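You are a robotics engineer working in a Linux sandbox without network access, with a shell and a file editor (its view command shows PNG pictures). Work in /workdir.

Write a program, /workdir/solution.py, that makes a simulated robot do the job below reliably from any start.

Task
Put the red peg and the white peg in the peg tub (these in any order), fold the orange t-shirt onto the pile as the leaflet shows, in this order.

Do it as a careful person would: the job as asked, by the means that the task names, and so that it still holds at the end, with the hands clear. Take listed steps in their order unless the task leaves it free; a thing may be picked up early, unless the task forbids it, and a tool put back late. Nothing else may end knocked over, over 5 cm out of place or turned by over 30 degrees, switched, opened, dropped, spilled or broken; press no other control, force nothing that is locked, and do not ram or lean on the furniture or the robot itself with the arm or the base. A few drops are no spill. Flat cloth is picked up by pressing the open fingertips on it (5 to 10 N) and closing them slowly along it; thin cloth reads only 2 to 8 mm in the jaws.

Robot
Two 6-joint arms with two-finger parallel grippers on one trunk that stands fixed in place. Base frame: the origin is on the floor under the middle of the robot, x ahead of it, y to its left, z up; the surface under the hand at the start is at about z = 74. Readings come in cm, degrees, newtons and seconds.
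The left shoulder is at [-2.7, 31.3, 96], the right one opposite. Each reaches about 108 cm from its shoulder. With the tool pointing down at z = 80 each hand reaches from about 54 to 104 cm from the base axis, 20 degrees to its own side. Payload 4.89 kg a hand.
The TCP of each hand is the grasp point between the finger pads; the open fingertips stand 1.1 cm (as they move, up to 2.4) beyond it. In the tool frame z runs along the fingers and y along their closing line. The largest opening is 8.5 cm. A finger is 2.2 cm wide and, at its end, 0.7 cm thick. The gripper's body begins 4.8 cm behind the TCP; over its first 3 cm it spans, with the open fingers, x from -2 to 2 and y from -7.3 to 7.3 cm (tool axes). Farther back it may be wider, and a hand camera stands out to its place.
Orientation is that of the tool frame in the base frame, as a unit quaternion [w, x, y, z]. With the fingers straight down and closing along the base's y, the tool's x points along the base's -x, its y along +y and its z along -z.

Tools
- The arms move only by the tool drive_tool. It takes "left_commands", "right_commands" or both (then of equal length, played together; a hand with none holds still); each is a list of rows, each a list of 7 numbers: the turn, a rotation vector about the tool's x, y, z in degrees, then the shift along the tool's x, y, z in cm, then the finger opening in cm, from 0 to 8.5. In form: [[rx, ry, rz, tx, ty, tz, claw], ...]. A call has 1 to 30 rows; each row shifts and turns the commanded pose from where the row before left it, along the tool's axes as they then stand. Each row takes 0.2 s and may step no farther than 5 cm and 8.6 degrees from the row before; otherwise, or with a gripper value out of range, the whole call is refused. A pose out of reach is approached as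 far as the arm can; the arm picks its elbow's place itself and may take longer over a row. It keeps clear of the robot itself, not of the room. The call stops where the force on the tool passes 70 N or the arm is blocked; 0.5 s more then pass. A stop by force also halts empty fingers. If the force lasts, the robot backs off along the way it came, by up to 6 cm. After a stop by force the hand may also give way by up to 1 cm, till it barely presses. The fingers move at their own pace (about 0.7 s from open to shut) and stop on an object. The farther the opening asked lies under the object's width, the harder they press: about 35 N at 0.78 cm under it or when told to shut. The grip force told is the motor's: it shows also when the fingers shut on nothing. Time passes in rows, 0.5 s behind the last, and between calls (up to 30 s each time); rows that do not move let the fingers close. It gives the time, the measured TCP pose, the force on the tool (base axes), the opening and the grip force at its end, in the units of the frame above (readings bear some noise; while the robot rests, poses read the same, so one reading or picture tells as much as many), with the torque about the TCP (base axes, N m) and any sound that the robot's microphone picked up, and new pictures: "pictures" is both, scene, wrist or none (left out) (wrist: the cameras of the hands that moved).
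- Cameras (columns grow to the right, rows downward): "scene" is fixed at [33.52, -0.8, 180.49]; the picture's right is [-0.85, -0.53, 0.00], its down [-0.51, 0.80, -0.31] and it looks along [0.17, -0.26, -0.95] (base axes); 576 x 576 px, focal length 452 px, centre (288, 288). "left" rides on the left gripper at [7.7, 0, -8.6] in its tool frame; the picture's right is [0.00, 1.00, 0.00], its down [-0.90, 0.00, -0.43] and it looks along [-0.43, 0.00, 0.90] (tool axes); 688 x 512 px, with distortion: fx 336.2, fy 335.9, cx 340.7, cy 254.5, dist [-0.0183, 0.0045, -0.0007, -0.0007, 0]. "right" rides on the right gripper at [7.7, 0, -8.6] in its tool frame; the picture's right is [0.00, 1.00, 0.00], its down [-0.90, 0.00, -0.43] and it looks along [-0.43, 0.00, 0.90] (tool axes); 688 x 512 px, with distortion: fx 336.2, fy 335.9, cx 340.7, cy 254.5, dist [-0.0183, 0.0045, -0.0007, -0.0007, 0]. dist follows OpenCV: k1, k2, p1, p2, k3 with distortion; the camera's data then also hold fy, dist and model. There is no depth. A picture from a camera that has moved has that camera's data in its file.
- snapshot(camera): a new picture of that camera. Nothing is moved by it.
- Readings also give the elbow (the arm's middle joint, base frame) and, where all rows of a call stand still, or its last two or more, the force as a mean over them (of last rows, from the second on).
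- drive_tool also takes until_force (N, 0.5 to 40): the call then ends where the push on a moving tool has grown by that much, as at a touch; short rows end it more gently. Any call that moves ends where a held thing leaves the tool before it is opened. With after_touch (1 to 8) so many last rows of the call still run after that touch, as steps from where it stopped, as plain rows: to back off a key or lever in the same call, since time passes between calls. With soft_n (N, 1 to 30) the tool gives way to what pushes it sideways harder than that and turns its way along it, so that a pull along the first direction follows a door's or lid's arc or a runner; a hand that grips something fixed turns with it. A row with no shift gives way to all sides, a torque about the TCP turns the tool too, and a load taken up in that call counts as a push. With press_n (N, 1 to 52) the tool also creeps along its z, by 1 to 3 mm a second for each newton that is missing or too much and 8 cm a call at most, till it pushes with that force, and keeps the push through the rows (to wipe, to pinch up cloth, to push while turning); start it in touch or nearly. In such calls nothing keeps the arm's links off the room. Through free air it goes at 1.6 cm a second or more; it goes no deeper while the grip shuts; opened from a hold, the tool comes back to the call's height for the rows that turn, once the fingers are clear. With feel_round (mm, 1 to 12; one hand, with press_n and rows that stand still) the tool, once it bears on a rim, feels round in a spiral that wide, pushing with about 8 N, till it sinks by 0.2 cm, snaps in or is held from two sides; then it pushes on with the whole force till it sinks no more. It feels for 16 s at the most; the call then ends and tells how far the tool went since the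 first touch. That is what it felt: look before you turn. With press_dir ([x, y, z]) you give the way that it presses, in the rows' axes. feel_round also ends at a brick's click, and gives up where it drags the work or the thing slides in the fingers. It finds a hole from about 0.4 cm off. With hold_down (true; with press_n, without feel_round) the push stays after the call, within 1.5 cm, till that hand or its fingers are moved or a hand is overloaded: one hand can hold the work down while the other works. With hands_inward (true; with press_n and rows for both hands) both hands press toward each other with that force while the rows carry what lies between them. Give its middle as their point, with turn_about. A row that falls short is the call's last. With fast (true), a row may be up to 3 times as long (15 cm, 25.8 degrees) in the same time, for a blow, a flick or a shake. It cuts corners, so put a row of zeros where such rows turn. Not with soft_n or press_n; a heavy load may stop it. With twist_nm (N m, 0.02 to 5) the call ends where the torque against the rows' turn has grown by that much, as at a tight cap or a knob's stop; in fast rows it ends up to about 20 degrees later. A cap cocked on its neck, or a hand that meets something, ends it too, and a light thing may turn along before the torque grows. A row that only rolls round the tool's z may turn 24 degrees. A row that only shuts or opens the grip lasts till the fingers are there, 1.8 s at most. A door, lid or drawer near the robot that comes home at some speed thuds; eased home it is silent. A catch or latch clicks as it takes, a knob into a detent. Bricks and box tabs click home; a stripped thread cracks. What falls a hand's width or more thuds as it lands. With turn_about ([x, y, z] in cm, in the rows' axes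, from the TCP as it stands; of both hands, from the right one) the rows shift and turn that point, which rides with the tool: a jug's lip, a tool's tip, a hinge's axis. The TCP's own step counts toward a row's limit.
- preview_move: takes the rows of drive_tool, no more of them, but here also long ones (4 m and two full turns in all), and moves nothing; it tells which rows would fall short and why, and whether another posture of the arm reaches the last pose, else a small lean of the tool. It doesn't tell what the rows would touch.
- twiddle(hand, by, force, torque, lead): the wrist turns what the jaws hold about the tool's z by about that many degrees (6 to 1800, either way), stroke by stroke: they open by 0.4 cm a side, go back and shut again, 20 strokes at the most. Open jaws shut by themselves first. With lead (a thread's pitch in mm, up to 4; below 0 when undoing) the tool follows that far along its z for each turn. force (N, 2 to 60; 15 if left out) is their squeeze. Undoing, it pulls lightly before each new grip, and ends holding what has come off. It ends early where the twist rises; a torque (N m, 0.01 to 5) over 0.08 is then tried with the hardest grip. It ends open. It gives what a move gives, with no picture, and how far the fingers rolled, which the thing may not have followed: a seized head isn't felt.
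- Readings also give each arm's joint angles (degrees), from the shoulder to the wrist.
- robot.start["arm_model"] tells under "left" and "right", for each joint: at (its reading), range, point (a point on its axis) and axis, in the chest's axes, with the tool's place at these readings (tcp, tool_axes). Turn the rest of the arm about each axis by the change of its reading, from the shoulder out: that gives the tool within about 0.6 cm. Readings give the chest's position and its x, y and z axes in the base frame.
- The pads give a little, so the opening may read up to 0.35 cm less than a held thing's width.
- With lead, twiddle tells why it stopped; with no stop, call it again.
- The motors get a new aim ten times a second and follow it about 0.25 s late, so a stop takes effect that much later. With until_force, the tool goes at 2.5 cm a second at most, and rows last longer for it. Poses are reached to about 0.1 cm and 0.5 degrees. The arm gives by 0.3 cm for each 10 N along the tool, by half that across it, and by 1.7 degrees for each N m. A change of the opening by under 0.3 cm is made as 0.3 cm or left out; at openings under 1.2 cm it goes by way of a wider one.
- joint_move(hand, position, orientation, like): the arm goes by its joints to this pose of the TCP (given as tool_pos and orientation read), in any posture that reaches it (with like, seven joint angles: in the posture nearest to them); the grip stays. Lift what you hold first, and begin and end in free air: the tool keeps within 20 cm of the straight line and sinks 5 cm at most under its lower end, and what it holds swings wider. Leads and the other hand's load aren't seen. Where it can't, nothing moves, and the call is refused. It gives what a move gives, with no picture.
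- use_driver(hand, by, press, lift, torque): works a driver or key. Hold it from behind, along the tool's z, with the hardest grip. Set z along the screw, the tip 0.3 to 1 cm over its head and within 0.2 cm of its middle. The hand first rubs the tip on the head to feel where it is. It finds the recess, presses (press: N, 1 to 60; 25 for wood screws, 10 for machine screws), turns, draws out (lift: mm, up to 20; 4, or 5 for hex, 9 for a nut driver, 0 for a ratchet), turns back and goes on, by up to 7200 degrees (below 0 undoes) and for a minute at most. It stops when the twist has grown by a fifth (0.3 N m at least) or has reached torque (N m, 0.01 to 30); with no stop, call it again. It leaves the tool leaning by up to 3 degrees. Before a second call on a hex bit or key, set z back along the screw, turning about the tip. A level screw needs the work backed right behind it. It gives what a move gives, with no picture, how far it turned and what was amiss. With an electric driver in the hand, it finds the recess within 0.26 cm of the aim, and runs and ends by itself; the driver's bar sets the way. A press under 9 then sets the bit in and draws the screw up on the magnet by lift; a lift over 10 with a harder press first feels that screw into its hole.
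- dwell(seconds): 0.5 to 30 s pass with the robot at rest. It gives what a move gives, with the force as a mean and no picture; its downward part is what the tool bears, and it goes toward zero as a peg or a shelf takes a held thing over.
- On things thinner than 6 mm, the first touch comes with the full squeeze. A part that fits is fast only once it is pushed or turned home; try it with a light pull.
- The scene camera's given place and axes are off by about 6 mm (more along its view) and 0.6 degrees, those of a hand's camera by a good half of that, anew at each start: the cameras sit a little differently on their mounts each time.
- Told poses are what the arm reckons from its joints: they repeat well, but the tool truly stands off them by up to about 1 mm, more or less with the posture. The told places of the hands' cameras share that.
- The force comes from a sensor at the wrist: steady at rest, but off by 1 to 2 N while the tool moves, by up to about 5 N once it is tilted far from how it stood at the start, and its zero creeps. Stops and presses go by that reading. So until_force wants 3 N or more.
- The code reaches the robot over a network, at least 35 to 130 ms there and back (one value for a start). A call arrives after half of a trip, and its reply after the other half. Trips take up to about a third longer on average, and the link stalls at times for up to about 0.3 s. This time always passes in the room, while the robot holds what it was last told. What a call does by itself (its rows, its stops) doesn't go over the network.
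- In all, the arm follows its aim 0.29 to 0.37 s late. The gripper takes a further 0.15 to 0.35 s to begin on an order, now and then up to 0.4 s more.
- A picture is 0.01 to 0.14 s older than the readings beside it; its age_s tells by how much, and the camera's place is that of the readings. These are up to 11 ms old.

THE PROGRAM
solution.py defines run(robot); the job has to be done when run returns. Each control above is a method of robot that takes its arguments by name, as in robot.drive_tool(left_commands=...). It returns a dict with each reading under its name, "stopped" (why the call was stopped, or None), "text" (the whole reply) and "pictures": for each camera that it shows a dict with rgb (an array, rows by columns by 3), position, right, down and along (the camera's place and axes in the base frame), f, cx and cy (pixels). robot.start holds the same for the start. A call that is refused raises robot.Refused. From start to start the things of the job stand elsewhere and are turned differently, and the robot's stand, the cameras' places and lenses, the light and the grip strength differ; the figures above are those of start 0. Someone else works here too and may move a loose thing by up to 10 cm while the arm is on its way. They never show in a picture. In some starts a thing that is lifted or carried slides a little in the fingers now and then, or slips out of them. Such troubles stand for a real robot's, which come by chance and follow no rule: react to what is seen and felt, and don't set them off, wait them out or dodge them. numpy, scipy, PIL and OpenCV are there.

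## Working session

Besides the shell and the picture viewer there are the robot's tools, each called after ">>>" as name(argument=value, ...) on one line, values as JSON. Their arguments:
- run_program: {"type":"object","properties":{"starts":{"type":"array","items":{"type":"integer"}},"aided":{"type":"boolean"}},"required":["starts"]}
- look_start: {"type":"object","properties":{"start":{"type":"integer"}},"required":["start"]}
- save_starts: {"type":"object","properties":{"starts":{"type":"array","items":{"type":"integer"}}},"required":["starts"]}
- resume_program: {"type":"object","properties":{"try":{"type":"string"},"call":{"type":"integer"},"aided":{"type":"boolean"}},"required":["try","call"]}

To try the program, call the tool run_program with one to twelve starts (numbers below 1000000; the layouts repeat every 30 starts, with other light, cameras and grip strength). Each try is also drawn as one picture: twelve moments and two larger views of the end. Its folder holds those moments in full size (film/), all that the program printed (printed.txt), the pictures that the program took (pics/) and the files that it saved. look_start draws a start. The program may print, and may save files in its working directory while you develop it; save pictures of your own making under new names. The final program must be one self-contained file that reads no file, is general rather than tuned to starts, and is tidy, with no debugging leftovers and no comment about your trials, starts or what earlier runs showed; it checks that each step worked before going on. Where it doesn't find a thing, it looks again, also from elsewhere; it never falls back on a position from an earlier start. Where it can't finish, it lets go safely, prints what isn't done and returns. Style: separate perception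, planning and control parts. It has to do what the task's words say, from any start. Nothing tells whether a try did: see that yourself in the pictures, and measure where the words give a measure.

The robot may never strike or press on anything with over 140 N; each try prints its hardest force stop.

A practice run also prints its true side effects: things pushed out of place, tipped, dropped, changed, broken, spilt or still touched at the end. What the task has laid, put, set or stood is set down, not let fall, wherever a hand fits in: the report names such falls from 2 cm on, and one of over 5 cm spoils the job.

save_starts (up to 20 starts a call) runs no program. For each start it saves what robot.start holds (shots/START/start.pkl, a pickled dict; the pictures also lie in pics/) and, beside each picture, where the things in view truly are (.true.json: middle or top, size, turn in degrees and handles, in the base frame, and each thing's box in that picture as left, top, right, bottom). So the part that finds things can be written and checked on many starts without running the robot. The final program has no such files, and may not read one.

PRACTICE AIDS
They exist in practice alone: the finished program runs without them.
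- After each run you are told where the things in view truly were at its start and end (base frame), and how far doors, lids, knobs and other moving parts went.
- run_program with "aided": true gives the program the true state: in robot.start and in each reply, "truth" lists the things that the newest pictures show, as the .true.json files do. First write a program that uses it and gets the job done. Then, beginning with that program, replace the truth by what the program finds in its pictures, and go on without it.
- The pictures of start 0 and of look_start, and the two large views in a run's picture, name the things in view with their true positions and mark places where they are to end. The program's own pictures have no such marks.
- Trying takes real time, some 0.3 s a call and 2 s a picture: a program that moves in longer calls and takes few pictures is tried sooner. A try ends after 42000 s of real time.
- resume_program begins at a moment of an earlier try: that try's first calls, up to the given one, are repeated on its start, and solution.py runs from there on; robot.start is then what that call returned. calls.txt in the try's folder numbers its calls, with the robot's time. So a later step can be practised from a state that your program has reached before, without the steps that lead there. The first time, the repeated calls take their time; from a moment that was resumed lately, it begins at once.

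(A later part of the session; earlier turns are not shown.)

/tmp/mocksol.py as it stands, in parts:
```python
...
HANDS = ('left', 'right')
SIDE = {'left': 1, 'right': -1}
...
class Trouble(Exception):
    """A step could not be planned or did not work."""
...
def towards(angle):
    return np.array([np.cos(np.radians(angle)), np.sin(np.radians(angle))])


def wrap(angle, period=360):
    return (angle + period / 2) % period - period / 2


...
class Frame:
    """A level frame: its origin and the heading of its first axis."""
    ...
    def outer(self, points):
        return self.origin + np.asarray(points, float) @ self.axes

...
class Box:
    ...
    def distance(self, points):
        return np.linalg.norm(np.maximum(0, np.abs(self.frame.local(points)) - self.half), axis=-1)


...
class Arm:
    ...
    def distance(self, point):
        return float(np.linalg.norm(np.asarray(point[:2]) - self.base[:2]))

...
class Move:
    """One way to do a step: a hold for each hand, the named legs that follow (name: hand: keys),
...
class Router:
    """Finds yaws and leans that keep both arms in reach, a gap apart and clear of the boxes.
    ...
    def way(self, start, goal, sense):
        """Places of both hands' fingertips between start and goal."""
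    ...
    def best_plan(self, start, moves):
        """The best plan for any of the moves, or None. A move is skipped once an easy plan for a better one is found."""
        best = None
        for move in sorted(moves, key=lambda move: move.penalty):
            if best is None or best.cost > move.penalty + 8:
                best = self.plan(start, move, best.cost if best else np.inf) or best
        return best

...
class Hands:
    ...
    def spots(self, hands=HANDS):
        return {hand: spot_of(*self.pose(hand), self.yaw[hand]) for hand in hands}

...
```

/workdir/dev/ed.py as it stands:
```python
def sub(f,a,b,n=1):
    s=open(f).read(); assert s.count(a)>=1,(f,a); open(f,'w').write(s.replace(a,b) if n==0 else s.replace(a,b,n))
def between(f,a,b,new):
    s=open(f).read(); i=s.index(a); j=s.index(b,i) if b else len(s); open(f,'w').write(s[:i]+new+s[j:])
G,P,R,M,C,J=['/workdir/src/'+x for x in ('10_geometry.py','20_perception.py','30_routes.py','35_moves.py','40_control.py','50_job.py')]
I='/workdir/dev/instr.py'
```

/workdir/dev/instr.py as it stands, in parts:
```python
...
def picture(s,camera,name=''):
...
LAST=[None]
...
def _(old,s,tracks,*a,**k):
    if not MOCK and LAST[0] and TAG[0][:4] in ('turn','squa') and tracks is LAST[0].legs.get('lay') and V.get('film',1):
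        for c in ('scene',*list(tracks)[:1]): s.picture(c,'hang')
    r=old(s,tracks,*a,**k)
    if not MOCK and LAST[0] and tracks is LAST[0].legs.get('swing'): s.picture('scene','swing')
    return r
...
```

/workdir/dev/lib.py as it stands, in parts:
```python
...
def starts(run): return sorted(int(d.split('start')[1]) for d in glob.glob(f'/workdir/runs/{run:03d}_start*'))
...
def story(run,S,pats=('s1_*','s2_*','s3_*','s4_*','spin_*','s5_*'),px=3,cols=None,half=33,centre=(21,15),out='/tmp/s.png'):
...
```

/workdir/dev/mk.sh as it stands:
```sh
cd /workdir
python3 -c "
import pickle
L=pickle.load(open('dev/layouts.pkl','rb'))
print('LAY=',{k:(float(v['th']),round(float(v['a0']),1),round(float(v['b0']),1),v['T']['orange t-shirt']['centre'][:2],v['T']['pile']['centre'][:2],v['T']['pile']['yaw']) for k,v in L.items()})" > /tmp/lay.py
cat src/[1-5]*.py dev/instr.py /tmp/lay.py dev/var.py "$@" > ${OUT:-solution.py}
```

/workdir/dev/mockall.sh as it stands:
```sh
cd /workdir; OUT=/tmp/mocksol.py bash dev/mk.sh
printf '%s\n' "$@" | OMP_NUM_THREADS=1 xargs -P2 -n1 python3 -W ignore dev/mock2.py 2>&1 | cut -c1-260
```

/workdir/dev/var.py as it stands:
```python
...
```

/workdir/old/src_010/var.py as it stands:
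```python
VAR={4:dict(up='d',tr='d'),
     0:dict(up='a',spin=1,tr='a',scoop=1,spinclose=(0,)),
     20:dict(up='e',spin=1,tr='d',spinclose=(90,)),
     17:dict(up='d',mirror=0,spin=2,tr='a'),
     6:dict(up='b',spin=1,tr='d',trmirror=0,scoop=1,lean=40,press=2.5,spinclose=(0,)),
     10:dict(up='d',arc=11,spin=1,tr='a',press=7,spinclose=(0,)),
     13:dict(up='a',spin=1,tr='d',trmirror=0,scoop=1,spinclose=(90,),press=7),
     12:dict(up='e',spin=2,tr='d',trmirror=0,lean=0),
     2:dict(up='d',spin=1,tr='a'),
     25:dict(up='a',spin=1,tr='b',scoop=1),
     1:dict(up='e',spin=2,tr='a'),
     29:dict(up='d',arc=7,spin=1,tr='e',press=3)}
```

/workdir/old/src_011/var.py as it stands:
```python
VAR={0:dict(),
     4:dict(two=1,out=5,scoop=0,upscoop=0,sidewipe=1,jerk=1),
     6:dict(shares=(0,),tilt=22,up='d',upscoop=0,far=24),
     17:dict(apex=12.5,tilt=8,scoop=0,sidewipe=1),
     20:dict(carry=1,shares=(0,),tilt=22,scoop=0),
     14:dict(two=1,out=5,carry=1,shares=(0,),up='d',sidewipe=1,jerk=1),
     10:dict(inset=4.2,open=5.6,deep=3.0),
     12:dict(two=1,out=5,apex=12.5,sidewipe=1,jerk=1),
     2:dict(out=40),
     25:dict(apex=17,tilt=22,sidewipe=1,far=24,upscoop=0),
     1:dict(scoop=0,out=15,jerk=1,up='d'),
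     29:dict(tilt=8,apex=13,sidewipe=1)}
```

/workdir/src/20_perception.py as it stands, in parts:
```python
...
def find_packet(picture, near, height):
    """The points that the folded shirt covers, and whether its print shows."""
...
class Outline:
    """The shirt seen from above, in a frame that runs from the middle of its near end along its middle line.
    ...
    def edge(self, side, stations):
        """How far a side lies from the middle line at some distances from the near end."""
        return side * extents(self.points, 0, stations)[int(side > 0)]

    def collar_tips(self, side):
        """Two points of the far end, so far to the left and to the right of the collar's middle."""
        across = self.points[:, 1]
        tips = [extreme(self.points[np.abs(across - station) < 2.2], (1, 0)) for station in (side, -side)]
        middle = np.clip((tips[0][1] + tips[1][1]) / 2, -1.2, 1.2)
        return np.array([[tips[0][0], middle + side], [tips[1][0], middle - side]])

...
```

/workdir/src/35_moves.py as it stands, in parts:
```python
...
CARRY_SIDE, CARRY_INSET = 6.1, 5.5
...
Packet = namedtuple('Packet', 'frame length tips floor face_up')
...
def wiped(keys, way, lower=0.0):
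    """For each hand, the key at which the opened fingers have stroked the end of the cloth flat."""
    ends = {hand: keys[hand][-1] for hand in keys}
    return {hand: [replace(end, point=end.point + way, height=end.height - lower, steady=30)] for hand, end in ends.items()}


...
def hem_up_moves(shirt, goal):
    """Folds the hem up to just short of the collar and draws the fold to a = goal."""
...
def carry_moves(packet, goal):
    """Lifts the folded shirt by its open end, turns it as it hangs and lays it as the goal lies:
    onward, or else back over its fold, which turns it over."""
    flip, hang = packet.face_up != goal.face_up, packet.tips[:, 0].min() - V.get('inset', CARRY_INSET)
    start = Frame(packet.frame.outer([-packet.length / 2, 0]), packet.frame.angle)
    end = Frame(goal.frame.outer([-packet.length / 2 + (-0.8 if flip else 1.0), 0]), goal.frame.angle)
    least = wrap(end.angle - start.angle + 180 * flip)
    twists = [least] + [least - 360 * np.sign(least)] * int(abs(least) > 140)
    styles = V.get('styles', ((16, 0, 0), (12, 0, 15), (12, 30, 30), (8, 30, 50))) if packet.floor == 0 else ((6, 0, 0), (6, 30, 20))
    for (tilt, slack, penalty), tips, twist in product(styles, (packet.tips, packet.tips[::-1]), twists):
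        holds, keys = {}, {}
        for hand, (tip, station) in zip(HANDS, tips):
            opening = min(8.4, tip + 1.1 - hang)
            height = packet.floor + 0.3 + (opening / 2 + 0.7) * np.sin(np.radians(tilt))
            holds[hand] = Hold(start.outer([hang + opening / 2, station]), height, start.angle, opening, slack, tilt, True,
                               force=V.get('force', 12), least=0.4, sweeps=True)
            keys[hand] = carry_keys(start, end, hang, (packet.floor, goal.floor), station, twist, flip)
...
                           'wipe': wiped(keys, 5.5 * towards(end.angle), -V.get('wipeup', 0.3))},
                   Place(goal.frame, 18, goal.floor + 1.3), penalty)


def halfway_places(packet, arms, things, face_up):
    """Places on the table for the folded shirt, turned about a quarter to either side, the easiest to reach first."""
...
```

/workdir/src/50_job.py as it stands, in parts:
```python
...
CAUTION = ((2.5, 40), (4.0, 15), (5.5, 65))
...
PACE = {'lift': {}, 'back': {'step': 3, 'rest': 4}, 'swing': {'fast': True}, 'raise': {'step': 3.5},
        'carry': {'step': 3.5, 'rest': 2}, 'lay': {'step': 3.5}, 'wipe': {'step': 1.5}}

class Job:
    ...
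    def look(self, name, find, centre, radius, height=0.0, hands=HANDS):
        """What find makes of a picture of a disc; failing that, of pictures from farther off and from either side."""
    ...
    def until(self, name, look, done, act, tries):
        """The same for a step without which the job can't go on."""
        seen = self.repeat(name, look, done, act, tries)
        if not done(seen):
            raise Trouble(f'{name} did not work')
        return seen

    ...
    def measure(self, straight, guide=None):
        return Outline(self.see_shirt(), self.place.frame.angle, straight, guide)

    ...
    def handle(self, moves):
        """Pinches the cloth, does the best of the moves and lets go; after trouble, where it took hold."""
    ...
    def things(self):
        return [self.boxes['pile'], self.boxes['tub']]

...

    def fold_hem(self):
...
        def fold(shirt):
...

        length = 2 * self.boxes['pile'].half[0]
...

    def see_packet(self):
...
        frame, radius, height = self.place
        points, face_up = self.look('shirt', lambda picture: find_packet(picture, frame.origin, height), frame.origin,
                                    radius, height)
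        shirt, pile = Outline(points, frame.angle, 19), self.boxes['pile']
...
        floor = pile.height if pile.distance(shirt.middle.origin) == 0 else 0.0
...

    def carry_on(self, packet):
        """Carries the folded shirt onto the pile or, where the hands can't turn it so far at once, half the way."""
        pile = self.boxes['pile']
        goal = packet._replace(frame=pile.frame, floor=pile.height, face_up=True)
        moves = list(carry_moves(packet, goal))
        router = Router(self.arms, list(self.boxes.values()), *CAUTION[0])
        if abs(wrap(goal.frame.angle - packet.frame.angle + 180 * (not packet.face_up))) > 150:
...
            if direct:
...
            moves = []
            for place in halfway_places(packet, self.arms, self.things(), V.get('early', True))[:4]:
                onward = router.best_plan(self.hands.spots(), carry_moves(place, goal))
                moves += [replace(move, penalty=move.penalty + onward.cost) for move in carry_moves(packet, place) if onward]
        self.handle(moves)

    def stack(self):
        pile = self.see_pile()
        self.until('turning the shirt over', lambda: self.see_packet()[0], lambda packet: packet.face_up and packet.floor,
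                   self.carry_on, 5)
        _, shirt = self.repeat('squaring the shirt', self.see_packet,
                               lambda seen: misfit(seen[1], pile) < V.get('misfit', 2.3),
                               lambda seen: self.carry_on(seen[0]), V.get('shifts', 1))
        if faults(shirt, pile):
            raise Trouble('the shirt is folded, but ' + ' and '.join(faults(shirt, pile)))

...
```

```bash
cd /workdir; cat > /tmp/e.py <<'E'
from ed import *
sub(M,"yield Move(holds, {'lay': keys, 'wipe': wiped(keys, 5.5 * towards(end.angle), -V.get('wipeup', 0.3))},",
"""yield Move(holds, {'carry': {hand: keys[hand][:-5] for hand in HANDS},
                           'lay': {hand: keys[hand][-5:] for hand in HANDS},
                           'wipe': wiped(keys, 5.5 * towards(end.angle), -V.get('wipeup', 0.3))},""")
sub(J,"'lay': {'step': 3.5}, 'wipe'","'carry': {'step': 3.5, 'rest': 2}, 'lay': {'step': 3.5}, 'wipe'")
between(J,"    def fold_hem","    def stack",'''    def fold_hem(self):
        """The farther off the shirt lies, the nearer its fold is drawn, if need be over the table's edge."""
        def fold(shirt):
            far = max(self.arms[hand].distance((27, shirt.middle.origin[1] + SIDE[hand] * CARRY_SIDE)) for hand in HANDS)
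            self.handle(hem_up_moves(shirt, V.get('foldat', np.interp(far, [83, 93], [3.5, -5.5]))))

        length = 2 * self.boxes['pile'].half[0]
        self.until('folding the hem up', lambda: self.measure(35), lambda shirt: shirt.length < length + 5, fold, 3)

    def see_packet(self):
        """The folded shirt and its outline. One that hangs over the edge is taken to be as long as the pile."""
        frame, radius, height = self.place
        points, face_up = self.look('shirt', lambda picture: find_packet(picture, frame.origin, height), frame.origin,
                                    radius, height)
        shirt, pile = Outline(points, frame.angle, 19), self.boxes['pile']
        if np.abs([shirt.length, shirt.width] - 2 * pile.half).max() > 6:
            raise Trouble('the shirt has come unfolded')
        floor = pile.height if pile.distance(shirt.middle.origin) == 0 else 0.0
        length = 2 * pile.half[0] - 0.3 if shirt.frame.origin[0] < 0 else shirt.length
        return Packet(Frame(shirt.frame.outer([shirt.length - length / 2, 0]), shirt.frame.angle), length,
                      shirt.collar_tips(CARRY_SIDE) + [length - shirt.length, 0], floor, face_up), shirt

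    def carry_on(self, packet):
        """Carries the folded shirt onto the pile or, where the hands can't turn it so far at once, half the way."""
        pile = self.boxes['pile']
        goal = packet._replace(frame=pile.frame, floor=pile.height, face_up=True)
        moves = list(carry_moves(packet, goal))
        router = Router(self.arms, list(self.boxes.values()), *CAUTION[0])
        if abs(wrap(goal.frame.angle - packet.frame.angle + 180 * (not packet.face_up))) > 150:
            direct = None if V.get('two') else router.best_plan(self.hands.spots(), moves)
            if direct:
                return self.handle([direct.move])
            moves = []
            for place in halfway_places(packet, self.arms, self.things(), V.get('early', True))[:4]:
                onward = router.best_plan(self.hands.spots(), carry_moves(place, goal))
                moves += [replace(move, penalty=move.penalty + onward.cost) for move in carry_moves(packet, place) if onward]
        self.handle(moves)

''')
between(I,"    if not MOCK and LAST[0] and TAG[0][:4] in ('turn','squa')","    r=old(s,tracks,*a,**k)\n    if not MOCK and LAST[0] and tracks is LAST[0].legs.get('swing')","""    if not MOCK and LAST[0] and TAG[0][:4] in ('turn','squa') and tracks is LAST[0].legs.get('lay') and V.get('film',1):
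        for c in ('scene',*list(tracks)[:1]): s.picture(c,'hang')
""")
open('/workdir/dev/var.py','w').write('''VAR={12:dict(two=1),17:dict(two=1,early=False),0:dict(two=1),20:dict(two=1,early=False),26:dict(two=1,early=False)}
''')
E
dev/py /tmp/e.py; timeout 575 bash dev/mockall.sh 2 10 25 20 7 12
```

```text
2 t 292 cpu 49 peg:0.2 peg:0.2 s1:38.3/8 s2:203.6/5 s2:NONE s3:38.1/12 s3:107.3/96 s3:2.1 s3t:2.6 s4:8.4 s5:82.3(17.1s) s5:82.3 s6:51.9/20 
     turning the shirt over: the fingers did not get the cloth 
     squaring the shirt: the fingers did not get the cloth 
     Not done: fold the shirt onto the pile (the shirt is folded, but its edges are off those of the pile).
10 t 235 cpu 55 peg:24.5/6.2 peg:16.5/6.2 s1:5.5 s2:38.6 s2:18.8 s3:15.3 s3:18.8 s4:6.3 s5:72.1(35.6s) s5:72.1 
     turning the shirt over: the fingers did not get the cloth 
     Not done: fold the shirt onto the pile (the shirt was not found).
  layout 25 turning the shirt over t 265.6 gap [3.6 4.  7. ] [(np.float64(81.3), -113), (np.float64(60.1), -153)]
25 t 315 cpu 56 peg:0.1 peg:0.2 s1:79.1/60 s1:23.6/4 s2:132.5/5 s2:NONE s3:11.1 s3:103.9/84 s3:1.9 s3t:1.8 s4:7.2 s5:68.1(21.5s) s5:68.1 s6:83.0/20 
     turning the shirt over: the fingers did not get the cloth 
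     squaring the shirt: the fingers did not get the cloth 
     Not done: fold the shirt onto the pile (the shirt is folded, but its size is not that of the pile and its edges are off those of the pile).
7 t 255 cpu 37 peg:0.1 peg:0.2 s1:14.6 s2:76.5/5 s2:NONE s3:5.9 s3:66.9/36 s4:6.2 s5:41.3 s5:41.3 s6:10.5 
     turning the shirt over: the fingers did not get the cloth 
     squaring the shirt: the fingers did not get the cloth 
     Not done: fold the shirt onto the pile (the shirt is folded, but its size is not that of the pile and its edges are off those of the pile).
12 t 268 cpu 74 peg:1.7 peg:0.7 s1:3.8 s2:24.1 s2:13.4 s3:5.2 s3:13.3 s4:4.9 s5:41.6 s5:78.5/30(23.9s) s5:24.3 s5:66.7(20.8s) s5:46.3/24.3 s5:9.2 
     turning the shirt over: the fingers did not get the cloth 
     turning the shirt over: the fingers did not get the cloth 
     Not done: fold the shirt onto the pile (the shirt was not found).
20 t 389 cpu 262 peg:0.3 peg:0.2 s1:3.5 s2:15.4 s2:5.2 s3:4.9 s3:5.4 s4:20.8 s5:85.7(9.9s) s5:101.1(16.0s) s5:89.9(10.3s) s5:98.2(13.1s) s5:110.4/98.2(9.7s) s5:81.2(8.1s) s5:96.4(12.3s) s5:84.6(8.6s) s5:94.2(11.3s) s5:103.5/84.6 s5:81.4(8.5s) s5:96.6(12.2s) s5
     turning the shirt over: the fingers did not get the cloth 
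     turning the shirt over: the fingers did not get the cloth 
     turning the shirt over: the fingers did not get the cloth 
     turning the shirt over: the fingers did not get the cloth 
     turning the shirt over: the fingers did not get the cloth 
     Not done: fold the shirt onto the pile (turning the shirt over did not work).
```

```bash
cd /workdir; sed -i 's/least=0.4, sweeps/least=0.3, sweeps/' src/35_moves.py; timeout 300 bash dev/mockall.sh 2 17 29 12; bash dev/mk.sh; python3 -m py_compile solution.py; rm -rf old/src_015; cp -r src old/src_015
```

```text
2 t 254 cpu 43 peg:0.2 peg:0.2 s1:38.3/8 s2:203.6/5 s2:NONE s3:38.1/12 s3:107.3/96 s3:2.1 s3t:2.6 s4:8.4 s5:82.3(17.4s) s5:82.3
17 t 269 cpu 57 peg:0.3 peg:0.2 s1:2.6 s2:24.7 s2:NONE(17.0s) s3:3.3 s3:5.0 s4:19.9 s5:41.9 s5:27.4 s5:26.7 s5:12.1 s5:41.0/12.1(8.1s) s5:12.3
29 t 225 cpu 36 peg:0.1 peg:0.2 s1:8.3 s2:55.8 s2:NONE s3:4.9 s3:58.1 s4:6.2 s5:38.2 s5:38.2
12 t 250 cpu 75 peg:1.7 peg:0.7 s1:3.8 s2:24.1 s2:13.4 s3:5.2 s3:13.3 s4:4.9 s5:41.6 s5:78.5/30(23.4s) s5:24.3 s5:66.7(21.5s) s5:46.3/24.3 s5:20.8
```

>>> run_program(starts=[210,211,212,214,217,220,222,227,230,235,236,239], aided=true)

```text
start 210: the program ran to its end; ended at 589 s after 355 calls; force stops 0; side effects: none; picture: runs/015_start210/film.png
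truly, at the start (base frame, cm): red peg middle [37.1, -48.9, 79.0], turned -74.0 degrees; peg tub top [67.7, -43.5, 74.4], turned -98.0 degrees; white peg middle [43.8, -51.5, 79.0], turned -94.0 degrees; orange t-shirt middle [37.2, -8.6, 77.2], its own corners (two of the hem, then the upper outer ends) [[45.1, -8.5, 74.1], [37.8, -9.0, 74.1], [32.6, 1.4, 74.1], [42.4, -16.5, 74.1]], the middle of its top edge [28.9, -6.0, 74.5], 20% lying open; folded blue t-shirt middle [40.2, -50.7, 77.1], turned -85.0 degrees; folded blue t-shirt middle [41.4, -49.9, 75.0], turned -87.0 degrees; peg tub middle [67.7, -43.5, 76.5], turned -98.0 degrees
truly, at the end (base frame, cm): red peg middle [65.6, -43.4, 75.2], turned -98.0 degrees; peg tub top [67.7, -43.5, 74.4], turned -98.0 degrees; white peg middle [69.0, -43.8, 75.2], turned -96.0 degrees; orange t-shirt middle [56.1, -0.9, 75.9], its own corners (two of the hem, then the upper outer ends) [[64.3, 8.0, 74.6], [61.5, -7.5, 74.2], [55.8, 7.9, 74.1], [51.3, 0.0, 76.6]], the middle of its top edge [64.1, 5.3, 76.2], 26% lying open; folded blue t-shirt middle [40.2, -50.9, 77.1], turned -84.0 degrees

start 211: the program ran to its end; ended at 460 s after 278 calls; force stops 0; side effects: none; picture: runs/015_start211/film.png
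truly, at the start (base frame, cm): red peg middle [58.4, -1.0, 79.0], turned -124.0 degrees; peg tub top [81.5, -21.1, 74.4], turned -149.0 degrees; white peg middle [60.7, -7.8, 79.0], turned -144.0 degrees; orange t-shirt middle [88.8, 22.1, 77.2], its own corners (two of the hem, then the upper outer ends) [[95.5, 17.9, 74.1], [89.1, 21.5, 74.1], [90.5, 33.0, 74.1], [88.8, 12.7, 74.1]], the middle of its top edge [83.3, 28.9, 74.5], 21% lying open; peg tub middle [81.5, -21.1, 76.5], turned -149.0 degrees; folded blue t-shirt middle [59.0, -4.5, 77.1], turned -135.0 degrees; folded blue t-shirt middle [60.0, -5.0, 75.0], turned -137.0 degrees
truly, at the end (base frame, cm): red peg middle [80.8, -19.6, 75.2], turned -147.0 degrees; peg tub top [81.5, -21.1, 74.4], turned -149.0 degrees; white peg middle [82.8, -22.5, 75.2], turned -151.0 degrees; orange t-shirt middle [58.9, -3.5, 79.7], its own corners (two of the hem, then the upper outer ends) [[65.6, -7.6, 79.9], [62.0, -12.8, 79.5], [62.6, -1.2, 79.1], [59.4, -5.7, 80.3]], the middle of its top edge [64.9, -13.0, 79.2], 26% lying open

start 212: the program ran to its end; ended at 453 s after 270 calls; force stops 0; side effects: none; picture: runs/015_start212/film.png
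truly, at the start (base frame, cm): red peg middle [70.5, 2.4, 79.0], turned -118.0 degrees; peg tub top [91.7, -17.8, 74.4], turned -156.0 degrees; white peg middle [73.5, -4.1, 79.0], turned -138.0 degrees; orange t-shirt middle [87.7, 21.4, 77.2], its own corners (two of the hem, then the upper outer ends) [[93.6, 16.1, 74.1], [87.9, 20.7, 74.1], [91.3, 31.9, 74.1], [86.1, 12.1, 74.1]], the middle of its top edge [83.5, 29.0, 74.5], 21% lying open; folded blue t-shirt middle [71.5, -1.0, 77.1], turned -129.0 degrees; folded blue t-shirt middle [73.0, -1.2, 75.0], turned -132.0 degrees; peg tub middle [91.7, -17.8, 76.5], turned -156.0 degrees
truly, at the end (base frame, cm): red peg middle [91.1, -16.2, 75.2], turned -154.0 degrees; peg tub top [91.7, -17.8, 74.4], turned -156.0 degrees; white peg middle [92.4, -19.3, 75.2], turned -153.0 degrees; orange t-shirt middle [75.0, -0.2, 79.5], its own corners (two of the hem, then the upper outer ends) [[80.4, -2.3, 80.4], [79.5, -9.9, 77.8], [69.5, -2.6, 80.0], [77.8, 4.2, 79.1]], the middle of its top edge [80.9, -6.2, 79.8], 24% lying open

start 214: the program ran to its end; ended at 440 s after 262 calls; force stops 0; side effects: none; picture: runs/015_start214/film.png
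truly, at the start (base frame, cm): red peg middle [43.8, -30.1, 79.0], turned -75.0 degrees; peg tub top [70.0, -30.9, 74.4], turned -98.0 degrees; white peg middle [50.4, -32.7, 79.0], turned -95.0 degrees; orange t-shirt middle [44.2, 0.8, 77.2], its own corners (two of the hem, then the upper outer ends) [[52.1, 1.3, 74.1], [44.9, 0.4, 74.1], [39.2, 10.6, 74.1], [49.8, -6.9, 74.1]], the middle of its top edge [35.8, 3.0, 74.5], 20% lying open; folded blue t-shirt middle [46.9, -31.9, 77.1], turned -86.0 degrees; folded blue t-shirt middle [48.1, -31.2, 75.0], turned -89.0 degrees; peg tub middle [70.0, -30.9, 76.5], turned -98.0 degrees
truly, at the end (base frame, cm): red peg middle [68.2, -30.8, 75.2], turned -95.0 degrees; peg tub top [70.2, -31.2, 74.4], turned -97.0 degrees; white peg middle [71.6, -31.1, 75.2], turned -98.0 degrees; orange t-shirt middle [44.8, -32.8, 79.5], its own corners (two of the hem, then the upper outer ends) [[51.7, -26.9, 79.7], [55.1, -33.7, 79.4], [42.6, -29.0, 79.8], [45.9, -31.9, 79.5]], the middle of its top edge [54.9, -35.4, 80.7], 28% lying open

start 217: the program ran to its end; ended at 403 s after 260 calls; force stops 0; side effects: none; picture: runs/015_start217/film.png
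truly, at the start (base frame, cm): red peg middle [59.0, -7.6, 79.0], turned -123.0 degrees; peg tub top [74.8, -31.6, 74.4], turned -144.0 degrees; white peg middle [61.4, -14.4, 79.0], turned -143.0 degrees; orange t-shirt middle [85.0, 11.5, 77.2], its own corners (two of the hem, then the upper outer ends) [[92.6, 9.0, 74.1], [85.5, 10.9, 74.1], [84.0, 22.5, 74.1], [87.3, 2.3, 74.1]], the middle of its top edge [78.0, 16.7, 74.5], 20% lying open; peg tub middle [74.8, -31.6, 76.5], turned -144.0 degrees; folded blue t-shirt middle [59.7, -11.1, 77.1], turned -134.0 degrees; folded blue t-shirt middle [60.7, -11.6, 75.0], turned -137.0 degrees
truly, at the end (base frame, cm): red peg middle [74.5, -30.4, 75.2], turned -146.0 degrees; peg tub top [74.8, -31.6, 74.4], turned -144.0 degrees; white peg middle [75.8, -33.0, 75.2], turned -144.0 degrees; orange t-shirt middle [58.6, -8.8, 79.5], its own corners (two of the hem, then the upper outer ends) [[66.9, -11.4, 78.9], [64.2, -19.5, 80.1], [57.3, -9.6, 79.0], [61.3, -9.2, 79.8]], the middle of its top edge [63.1, -17.9, 79.9], 27% lying open

start 220: the program ran to its end; ended at 588 s after 323 calls; force stops 0; side effects: none; picture: runs/015_start220/film.png
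truly, at the start (base frame, cm): red peg middle [71.5, -15.4, 79.0], turned -76.0 degrees; peg tub top [98.2, -13.7, 74.4], turned -115.0 degrees; white peg middle [78.1, -18.2, 79.0], turned -96.0 degrees; orange t-shirt middle [73.8, 21.7, 77.2], its own corners (two of the hem, then the upper outer ends) [[81.8, 21.4, 74.1], [74.5, 21.3, 74.1], [69.8, 31.9, 74.1], [78.6, 13.5, 74.1]], the middle of its top edge [65.7, 24.7, 74.5], 21% lying open; folded blue t-shirt middle [74.6, -17.3, 77.1], turned -87.0 degrees; folded blue t-shirt middle [75.7, -16.7, 75.0], turned -89.0 degrees; peg tub middle [98.2, -13.7, 76.5], turned -115.0 degrees
truly, at the end (base frame, cm): red peg middle [97.3, -12.7, 75.2], turned -114.0 degrees; peg tub top [98.7, -13.6, 74.4], turned -114.0 degrees; white peg middle [100.2, -14.4, 75.2], turned -112.0 degrees; orange t-shirt middle [68.0, -18.9, 75.4], its own corners (two of the hem, then the upper outer ends) [[84.8, -9.4, 80.8], [84.1, -21.7, 80.0], [58.7, -24.3, 67.5], [68.3, -14.4, 78.6]], the middle of its top edge [59.4, -19.1, 63.4], 41% lying open

start 222: the program ran to its end; ended at 388 s after 243 calls; force stops 0; side effects: none; picture: runs/015_start222/film.png
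truly, at the start (base frame, cm): red peg middle [62.0, -11.5, 79.0], turned -74.0 degrees; peg tub top [91.4, -10.7, 74.4], turned -110.0 degrees; white peg middle [68.7, -14.1, 79.0], turned -94.0 degrees; orange t-shirt middle [64.0, 28.0, 77.2], its own corners (two of the hem, then the upper outer ends) [[71.8, 29.0, 74.1], [64.7, 27.7, 74.1], [58.4, 37.6, 74.1], [69.9, 20.7, 74.1]], the middle of its top edge [55.4, 29.8, 74.5], 21% lying open; folded blue t-shirt middle [65.1, -13.3, 77.1], turned -85.0 degrees; folded blue t-shirt middle [66.3, -12.5, 75.0], turned -88.0 degrees; peg tub middle [91.4, -10.7, 76.5], turned -110.0 degrees
truly, at the end (base frame, cm): red peg middle [90.1, -10.1, 75.2], turned -114.0 degrees; peg tub top [91.4, -10.7, 74.4], turned -110.0 degrees; white peg middle [93.2, -11.2, 75.2], turned -110.0 degrees; orange t-shirt middle [63.1, -13.7, 79.6], its own corners (two of the hem, then the upper outer ends) [[71.6, -6.4, 79.9], [73.3, -17.8, 79.2], [64.1, -10.9, 79.0], [61.1, -13.8, 80.2]], the middle of its top edge [74.2, -12.8, 78.3], 29% lying open

start 227: the program ran to its end; ended at 455 s after 248 calls; force stops 0; side effects: none; picture: runs/015_start227/film.png
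truly, at the start (base frame, cm): red peg middle [37.5, 0.1, 79.0], turned -76.0 degrees; peg tub top [65.6, 4.5, 74.4], turned -93.0 degrees; white peg middle [44.1, -2.7, 79.0], turned -96.0 degrees; orange t-shirt middle [41.6, 38.5, 77.2], its own corners (two of the hem, then the upper outer ends) [[49.0, 35.6, 74.1], [42.0, 37.9, 74.1], [41.1, 49.5, 74.1], [43.4, 29.2, 74.1]], the middle of its top edge [34.8, 44.0, 74.5], 20% lying open; peg tub middle [65.6, 4.5, 76.5], turned -93.0 degrees; folded blue t-shirt middle [40.5, -1.8, 77.1], turned -87.0 degrees; folded blue t-shirt middle [41.7, -1.2, 75.0], turned -90.0 degrees
truly, at the end (base frame, cm): red peg middle [64.3, 4.3, 75.2], turned -85.0 degrees; peg tub top [66.0, 2.4, 74.4], turned -88.0 degrees; white peg middle [67.7, 4.4, 75.2], turned -86.0 degrees; orange t-shirt middle [39.8, -2.2, 79.6], its own corners (two of the hem, then the upper outer ends) [[45.7, 2.4, 78.9], [50.0, -3.1, 80.0], [40.3, 1.5, 78.6], [42.5, 2.1, 78.6]], the middle of its top edge [49.5, -2.8, 80.5], 27% lying open

start 230: the program ran to its end; ended at 481 s after 228 calls; force stops 0; side effects: none; picture: runs/015_start230/film.png
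truly, at the start (base frame, cm): red peg middle [37.6, -63.2, 79.0], turned -71.0 degrees; peg tub top [67.8, -68.1, 74.4], turned -65.0 degrees; white peg middle [44.4, -65.4, 79.0], turned -91.0 degrees; orange t-shirt middle [39.2, -33.9, 77.2], its own corners (two of the hem, then the upper outer ends) [[46.8, -36.0, 74.1], [39.7, -34.4, 74.1], [37.7, -23.0, 74.1], [41.9, -43.0, 74.1]], the middle of its top edge [32.0, -29.0, 74.5], 20% lying open; folded blue t-shirt middle [40.8, -64.8, 77.1], turned -82.0 degrees; folded blue t-shirt middle [41.9, -63.8, 75.0], turned -85.0 degrees
truly, at the end (base frame, cm): red peg middle [66.3, -68.4, 75.2], turned -62.0 degrees; peg tub top [67.8, -68.1, 74.4], turned -65.0 degrees; white peg middle [69.6, -67.3, 75.2], turned -65.0 degrees; orange t-shirt middle [56.0, -13.8, 75.3], its own corners (two of the hem, then the upper outer ends) [[51.4, -24.2, 75.5], [58.0, -23.0, 75.2], [50.7, -15.6, 76.3], [49.7, -14.9, 75.4]], the middle of its top edge [56.3, -25.2, 74.2], 26% lying open; folded blue t-shirt middle [40.8, -64.8, 77.1], turned -82.0 degrees; folded blue t-shirt middle [41.9, -63.8, 75.0], turned -85.0 degrees

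start 235: the program ran to its end; ended at 284 s after 161 calls; force stops 0; side effects: none; picture: runs/015_start235/film.png
truly, at the start (base frame, cm): red peg middle [66.6, -8.9, 79.0], turned -122.0 degrees; peg tub top [87.7, -26.3, 74.4], turned -163.0 degrees; white peg middle [69.2, -15.5, 79.0], turned -142.0 degrees; orange t-shirt middle [100.9, 19.8, 77.2], its own corners (two of the hem, then the upper outer ends) [[107.5, 15.3, 74.1], [101.3, 19.1, 74.1], [103.1, 30.6, 74.1], [100.6, 10.3, 74.1]], the middle of its top edge [95.7, 26.7, 74.5], 21% lying open; folded blue t-shirt middle [67.4, -12.3, 77.1], turned -133.0 degrees; folded blue t-shirt middle [68.5, -12.7, 75.0], turned -135.0 degrees; peg tub middle [87.7, -26.3, 76.5], turned -163.0 degrees
truly, at the end (base frame, cm): red peg middle [87.3, -24.6, 75.2], turned -162.0 degrees; peg tub top [87.7, -26.3, 74.4], turned -163.0 degrees; white peg middle [88.3, -27.9, 75.2], turned -163.0 degrees; orange t-shirt middle [95.2, 13.7, 75.1], its own corners (two of the hem, then the upper outer ends) [[120.4, 9.6, 74.4], [98.0, -10.8, 75.2], [72.9, 10.2, 74.1], [101.7, 33.5, 74.9]], the middle of its top edge [87.9, 20.3, 74.2], 72% lying open

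start 236: the program ran to its end; ended at 386 s after 243 calls; force stops 0; side effects: none; picture: runs/015_start236/film.png
truly, at the start (base frame, cm): red peg middle [67.0, -26.1, 79.0], turned -78.0 degrees; peg tub top [92.0, -22.9, 74.4], turned -84.0 degrees; white peg middle [73.5, -29.1, 79.0], turned -98.0 degrees; orange t-shirt middle [72.9, 11.1, 77.2], its own corners (two of the hem, then the upper outer ends) [[80.2, 14.3, 74.1], [73.7, 11.0, 74.1], [64.9, 18.6, 74.1], [80.8, 5.8, 74.1]], the middle of its top edge [64.3, 10.3, 74.5], 21% lying open; folded blue t-shirt middle [70.0, -28.0, 77.1], turned -89.0 degrees; folded blue t-shirt middle [71.0, -27.6, 75.0], turned -91.0 degrees
truly, at the end (base frame, cm): red peg middle [89.9, -20.2, 75.2], turned -88.0 degrees; peg tub top [92.1, -21.9, 74.4], turned -85.0 degrees; white peg middle [93.4, -19.9, 75.2], turned -87.0 degrees; orange t-shirt middle [68.4, -27.8, 80.0], its own corners (two of the hem, then the upper outer ends) [[79.3, -24.2, 79.8], [77.9, -30.6, 80.1], [68.5, -28.9, 79.0], [67.8, -23.0, 79.6]], the middle of its top edge [76.2, -25.7, 80.3], 26% lying open

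start 239: the program ran to its end; ended at 499 s after 317 calls; force stops 0; side effects: none; picture: runs/015_start239/film.png
truly, at the start (base frame, cm): red peg middle [54.6, -6.6, 79.0], turned -120.0 degrees; peg tub top [74.9, -28.0, 74.4], turned -128.0 degrees; white peg middle [57.4, -13.2, 79.0], turned -140.0 degrees; orange t-shirt middle [86.0, 20.7, 77.2], its own corners (two of the hem, then the upper outer ends) [[90.7, 14.2, 74.1], [86.1, 19.9, 74.1], [91.7, 30.1, 74.1], [82.5, 11.9, 74.1]], the middle of its top edge [83.4, 29.0, 74.5], 21% lying open; folded blue t-shirt middle [55.5, -10.1, 77.1], turned -131.0 degrees; folded blue t-shirt middle [56.8, -10.5, 75.0], turned -134.0 degrees; peg tub middle [74.9, -28.0, 76.5], turned -128.0 degrees
truly, at the end (base frame, cm): red peg middle [73.9, -27.0, 75.2], turned -130.0 degrees; peg tub top [74.9, -28.0, 74.4], turned -128.0 degrees; white peg middle [76.7, -29.0, 75.2], turned -130.0 degrees; orange t-shirt middle [60.1, -9.4, 79.0], its own corners (two of the hem, then the upper outer ends) [[67.4, -14.7, 76.5], [62.5, -4.8, 76.2], [62.0, -12.2, 79.9], [62.3, -9.8, 80.8]], the middle of its top edge [63.8, -17.9, 76.2], 26% lying open
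```

```bash
cd /workdir; cat > /tmp/a.py <<'E'
from lib import *
S=starts(15)
story(15,S[:6],pats=('s3_*','s3t_*','s4_right','s5_left','s5_right','s6_left','s6_right'),px=4,half=28,centre=(18,8),out='/tmp/s.png')
story(15,S[6:],pats=('s3_*','s3t_*','s4_right','s5_left','s5_right','s6_left','s6_right'),px=4,half=28,centre=(18,8),out='/tmp/s2.png')
E
dev/py /tmp/a.py; for s in 210 211 212 214 217 220 222 227 230 235 236 239; do echo == $s $(grep LAYOUT runs/015_start$s/log.txt | cut -c1-50) $(grep -o "real=[0-9]*" runs/015_start$s/log.txt | tail -1); grep -v "^ \|^AIM\|^MEAS\|^PILE\|^PEG\|^LAYOUT\|^END" runs/015_start$s/log.txt | cut -c1-200; done
```

```text
== 210 LAYOUT 0 {'two': 1} frame -0.5 arms [[-19.7, 80.6] real=11345
Not done: fold the shirt onto the pile (turning the shirt over did not work).
== 211 LAYOUT 1 {} frame -45.0 arms [[-56.0, -14.6], [3.4 real=8691
left_tool_pos: [101.83, 16.97, 76.7]
left_orientation: [0.247, 0.332, 0.9, -0.134]
left_wrist_force: [-3.1, 0.0, 7.4]
left_wrist_torque: [-0.18, -0.18, 0.06]
left_width: 0.24
left_grip_force: 31.3
left_joint angles: [1.2, 76.5, 0.0, 32.7, 132.6, 66.5, -34.4]
left_elbow: [47.3, 40.49, 105.9]
right_tool_pos: [75.36, 28.28, 81.14]
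right_orientation: [-0.232, 0.682, -0.629, -0.294]
right_w
folding a side in: the right hand fell short
folding a side in: a move was stopped: stopped in row 15 (right hand): the held thing left the tool; the commanded pose is now the measured one
== 212 LAYOUT 2 {} frame -45.0 arms [[-61.8, -27.1], [-2. real=9477
laying the shirt flat: a move was stopped: stopped in row 5 (left hand): the held thing left the tool; the commanded pose is now the measured one
tucking a side in: it is out of reach
squaring the shirt: the fingers did not get the cloth
Not done: fold the shirt onto the pile (the shirt is folded, but its size is not that of the pile and its edges are off those of the pile).
== 214 LAYOUT 4 {} frame 0.0 arms [[-24.8, 62.4], [-24.8, real=8334
stowing the pegs: the peg is not between the fingers
== 217 LAYOUT 7 {} frame -45.0 arms [[-61.2, -9.8], [-1.8 real=8444
left_tool_pos: [76.86, 23.04, 76.52]
left_orientation: [-0.014, 0.364, 0.93, -0.041]
left_wrist_force: [1.6, 0.1, 5.3]
left_wrist_torque: [-0.05, 0.08, 0.02]
left_width: 1.56
left_grip_force: 0.0
left_joint angles: [3.1, 48.0, 0.0, 78.5, 123.5, 86.1, -39.7]
left_elbow: [37.5, 39.59, 124.4]
right_tool_pos: [100.23, 3.26, 76.56]
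right_orientation: [0.409, -0.016, 0.912, -0.025]
right_wri
== 220 LAYOUT 10 {} frame 0.0 arms [[-55.0, 47.3], [-55.0 real=11486
Not done: fold the shirt onto the pile (the shirt has come unfolded).
== 222 LAYOUT 12 {'two': 1} frame 0.0 arms [[-44.8, 43.9] real=7474
== 227 LAYOUT 17 {'two': 1, 'early': False} frame 0.5 arm real=8111
== 230 LAYOUT 20 {'two': 1, 'early': False} frame -0.5 ar real=6413
stowing the pegs: the peg is not between the fingers
turning the shirt over: it is out of reach
turning the shirt over: it is out of reach
turning the shirt over: it is out of reach
turning the shirt over: it is out of reach
Not done: fold the shirt onto the pile (turning the shirt over did not work).
== 235 LAYOUT 25 {} frame -44.5 arms [[-66.8, -13.8], [-7 real=5799
stowing the pegs: the peg is not between the fingers
laying the shirt flat: a move was stopped: stopped in row 6 (left hand): the held thing left the tool; the commanded pose is now the measured one
laying the shirt flat: a move was stopped: stopped in row 10 (right hand): the held thing left the tool; the commanded pose is now the measured one
Not done: fold the shirt onto the pile (the shirt does not lie flat).
== 236 LAYOUT 26 {'two': 1, 'early': False} frame 0.0 arm real=8399
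== 239 LAYOUT 29 {} frame -45.5 arms [[-55.7, -8.9], [4.2 real=10569
folding the hem up: the fingers did not get the cloth
squaring the shirt: the fingers did not get the cloth
Not done: fold the shirt onto the pile (the shirt is folded, but its size is not that of the pile and its edges are off those of the pile).
```

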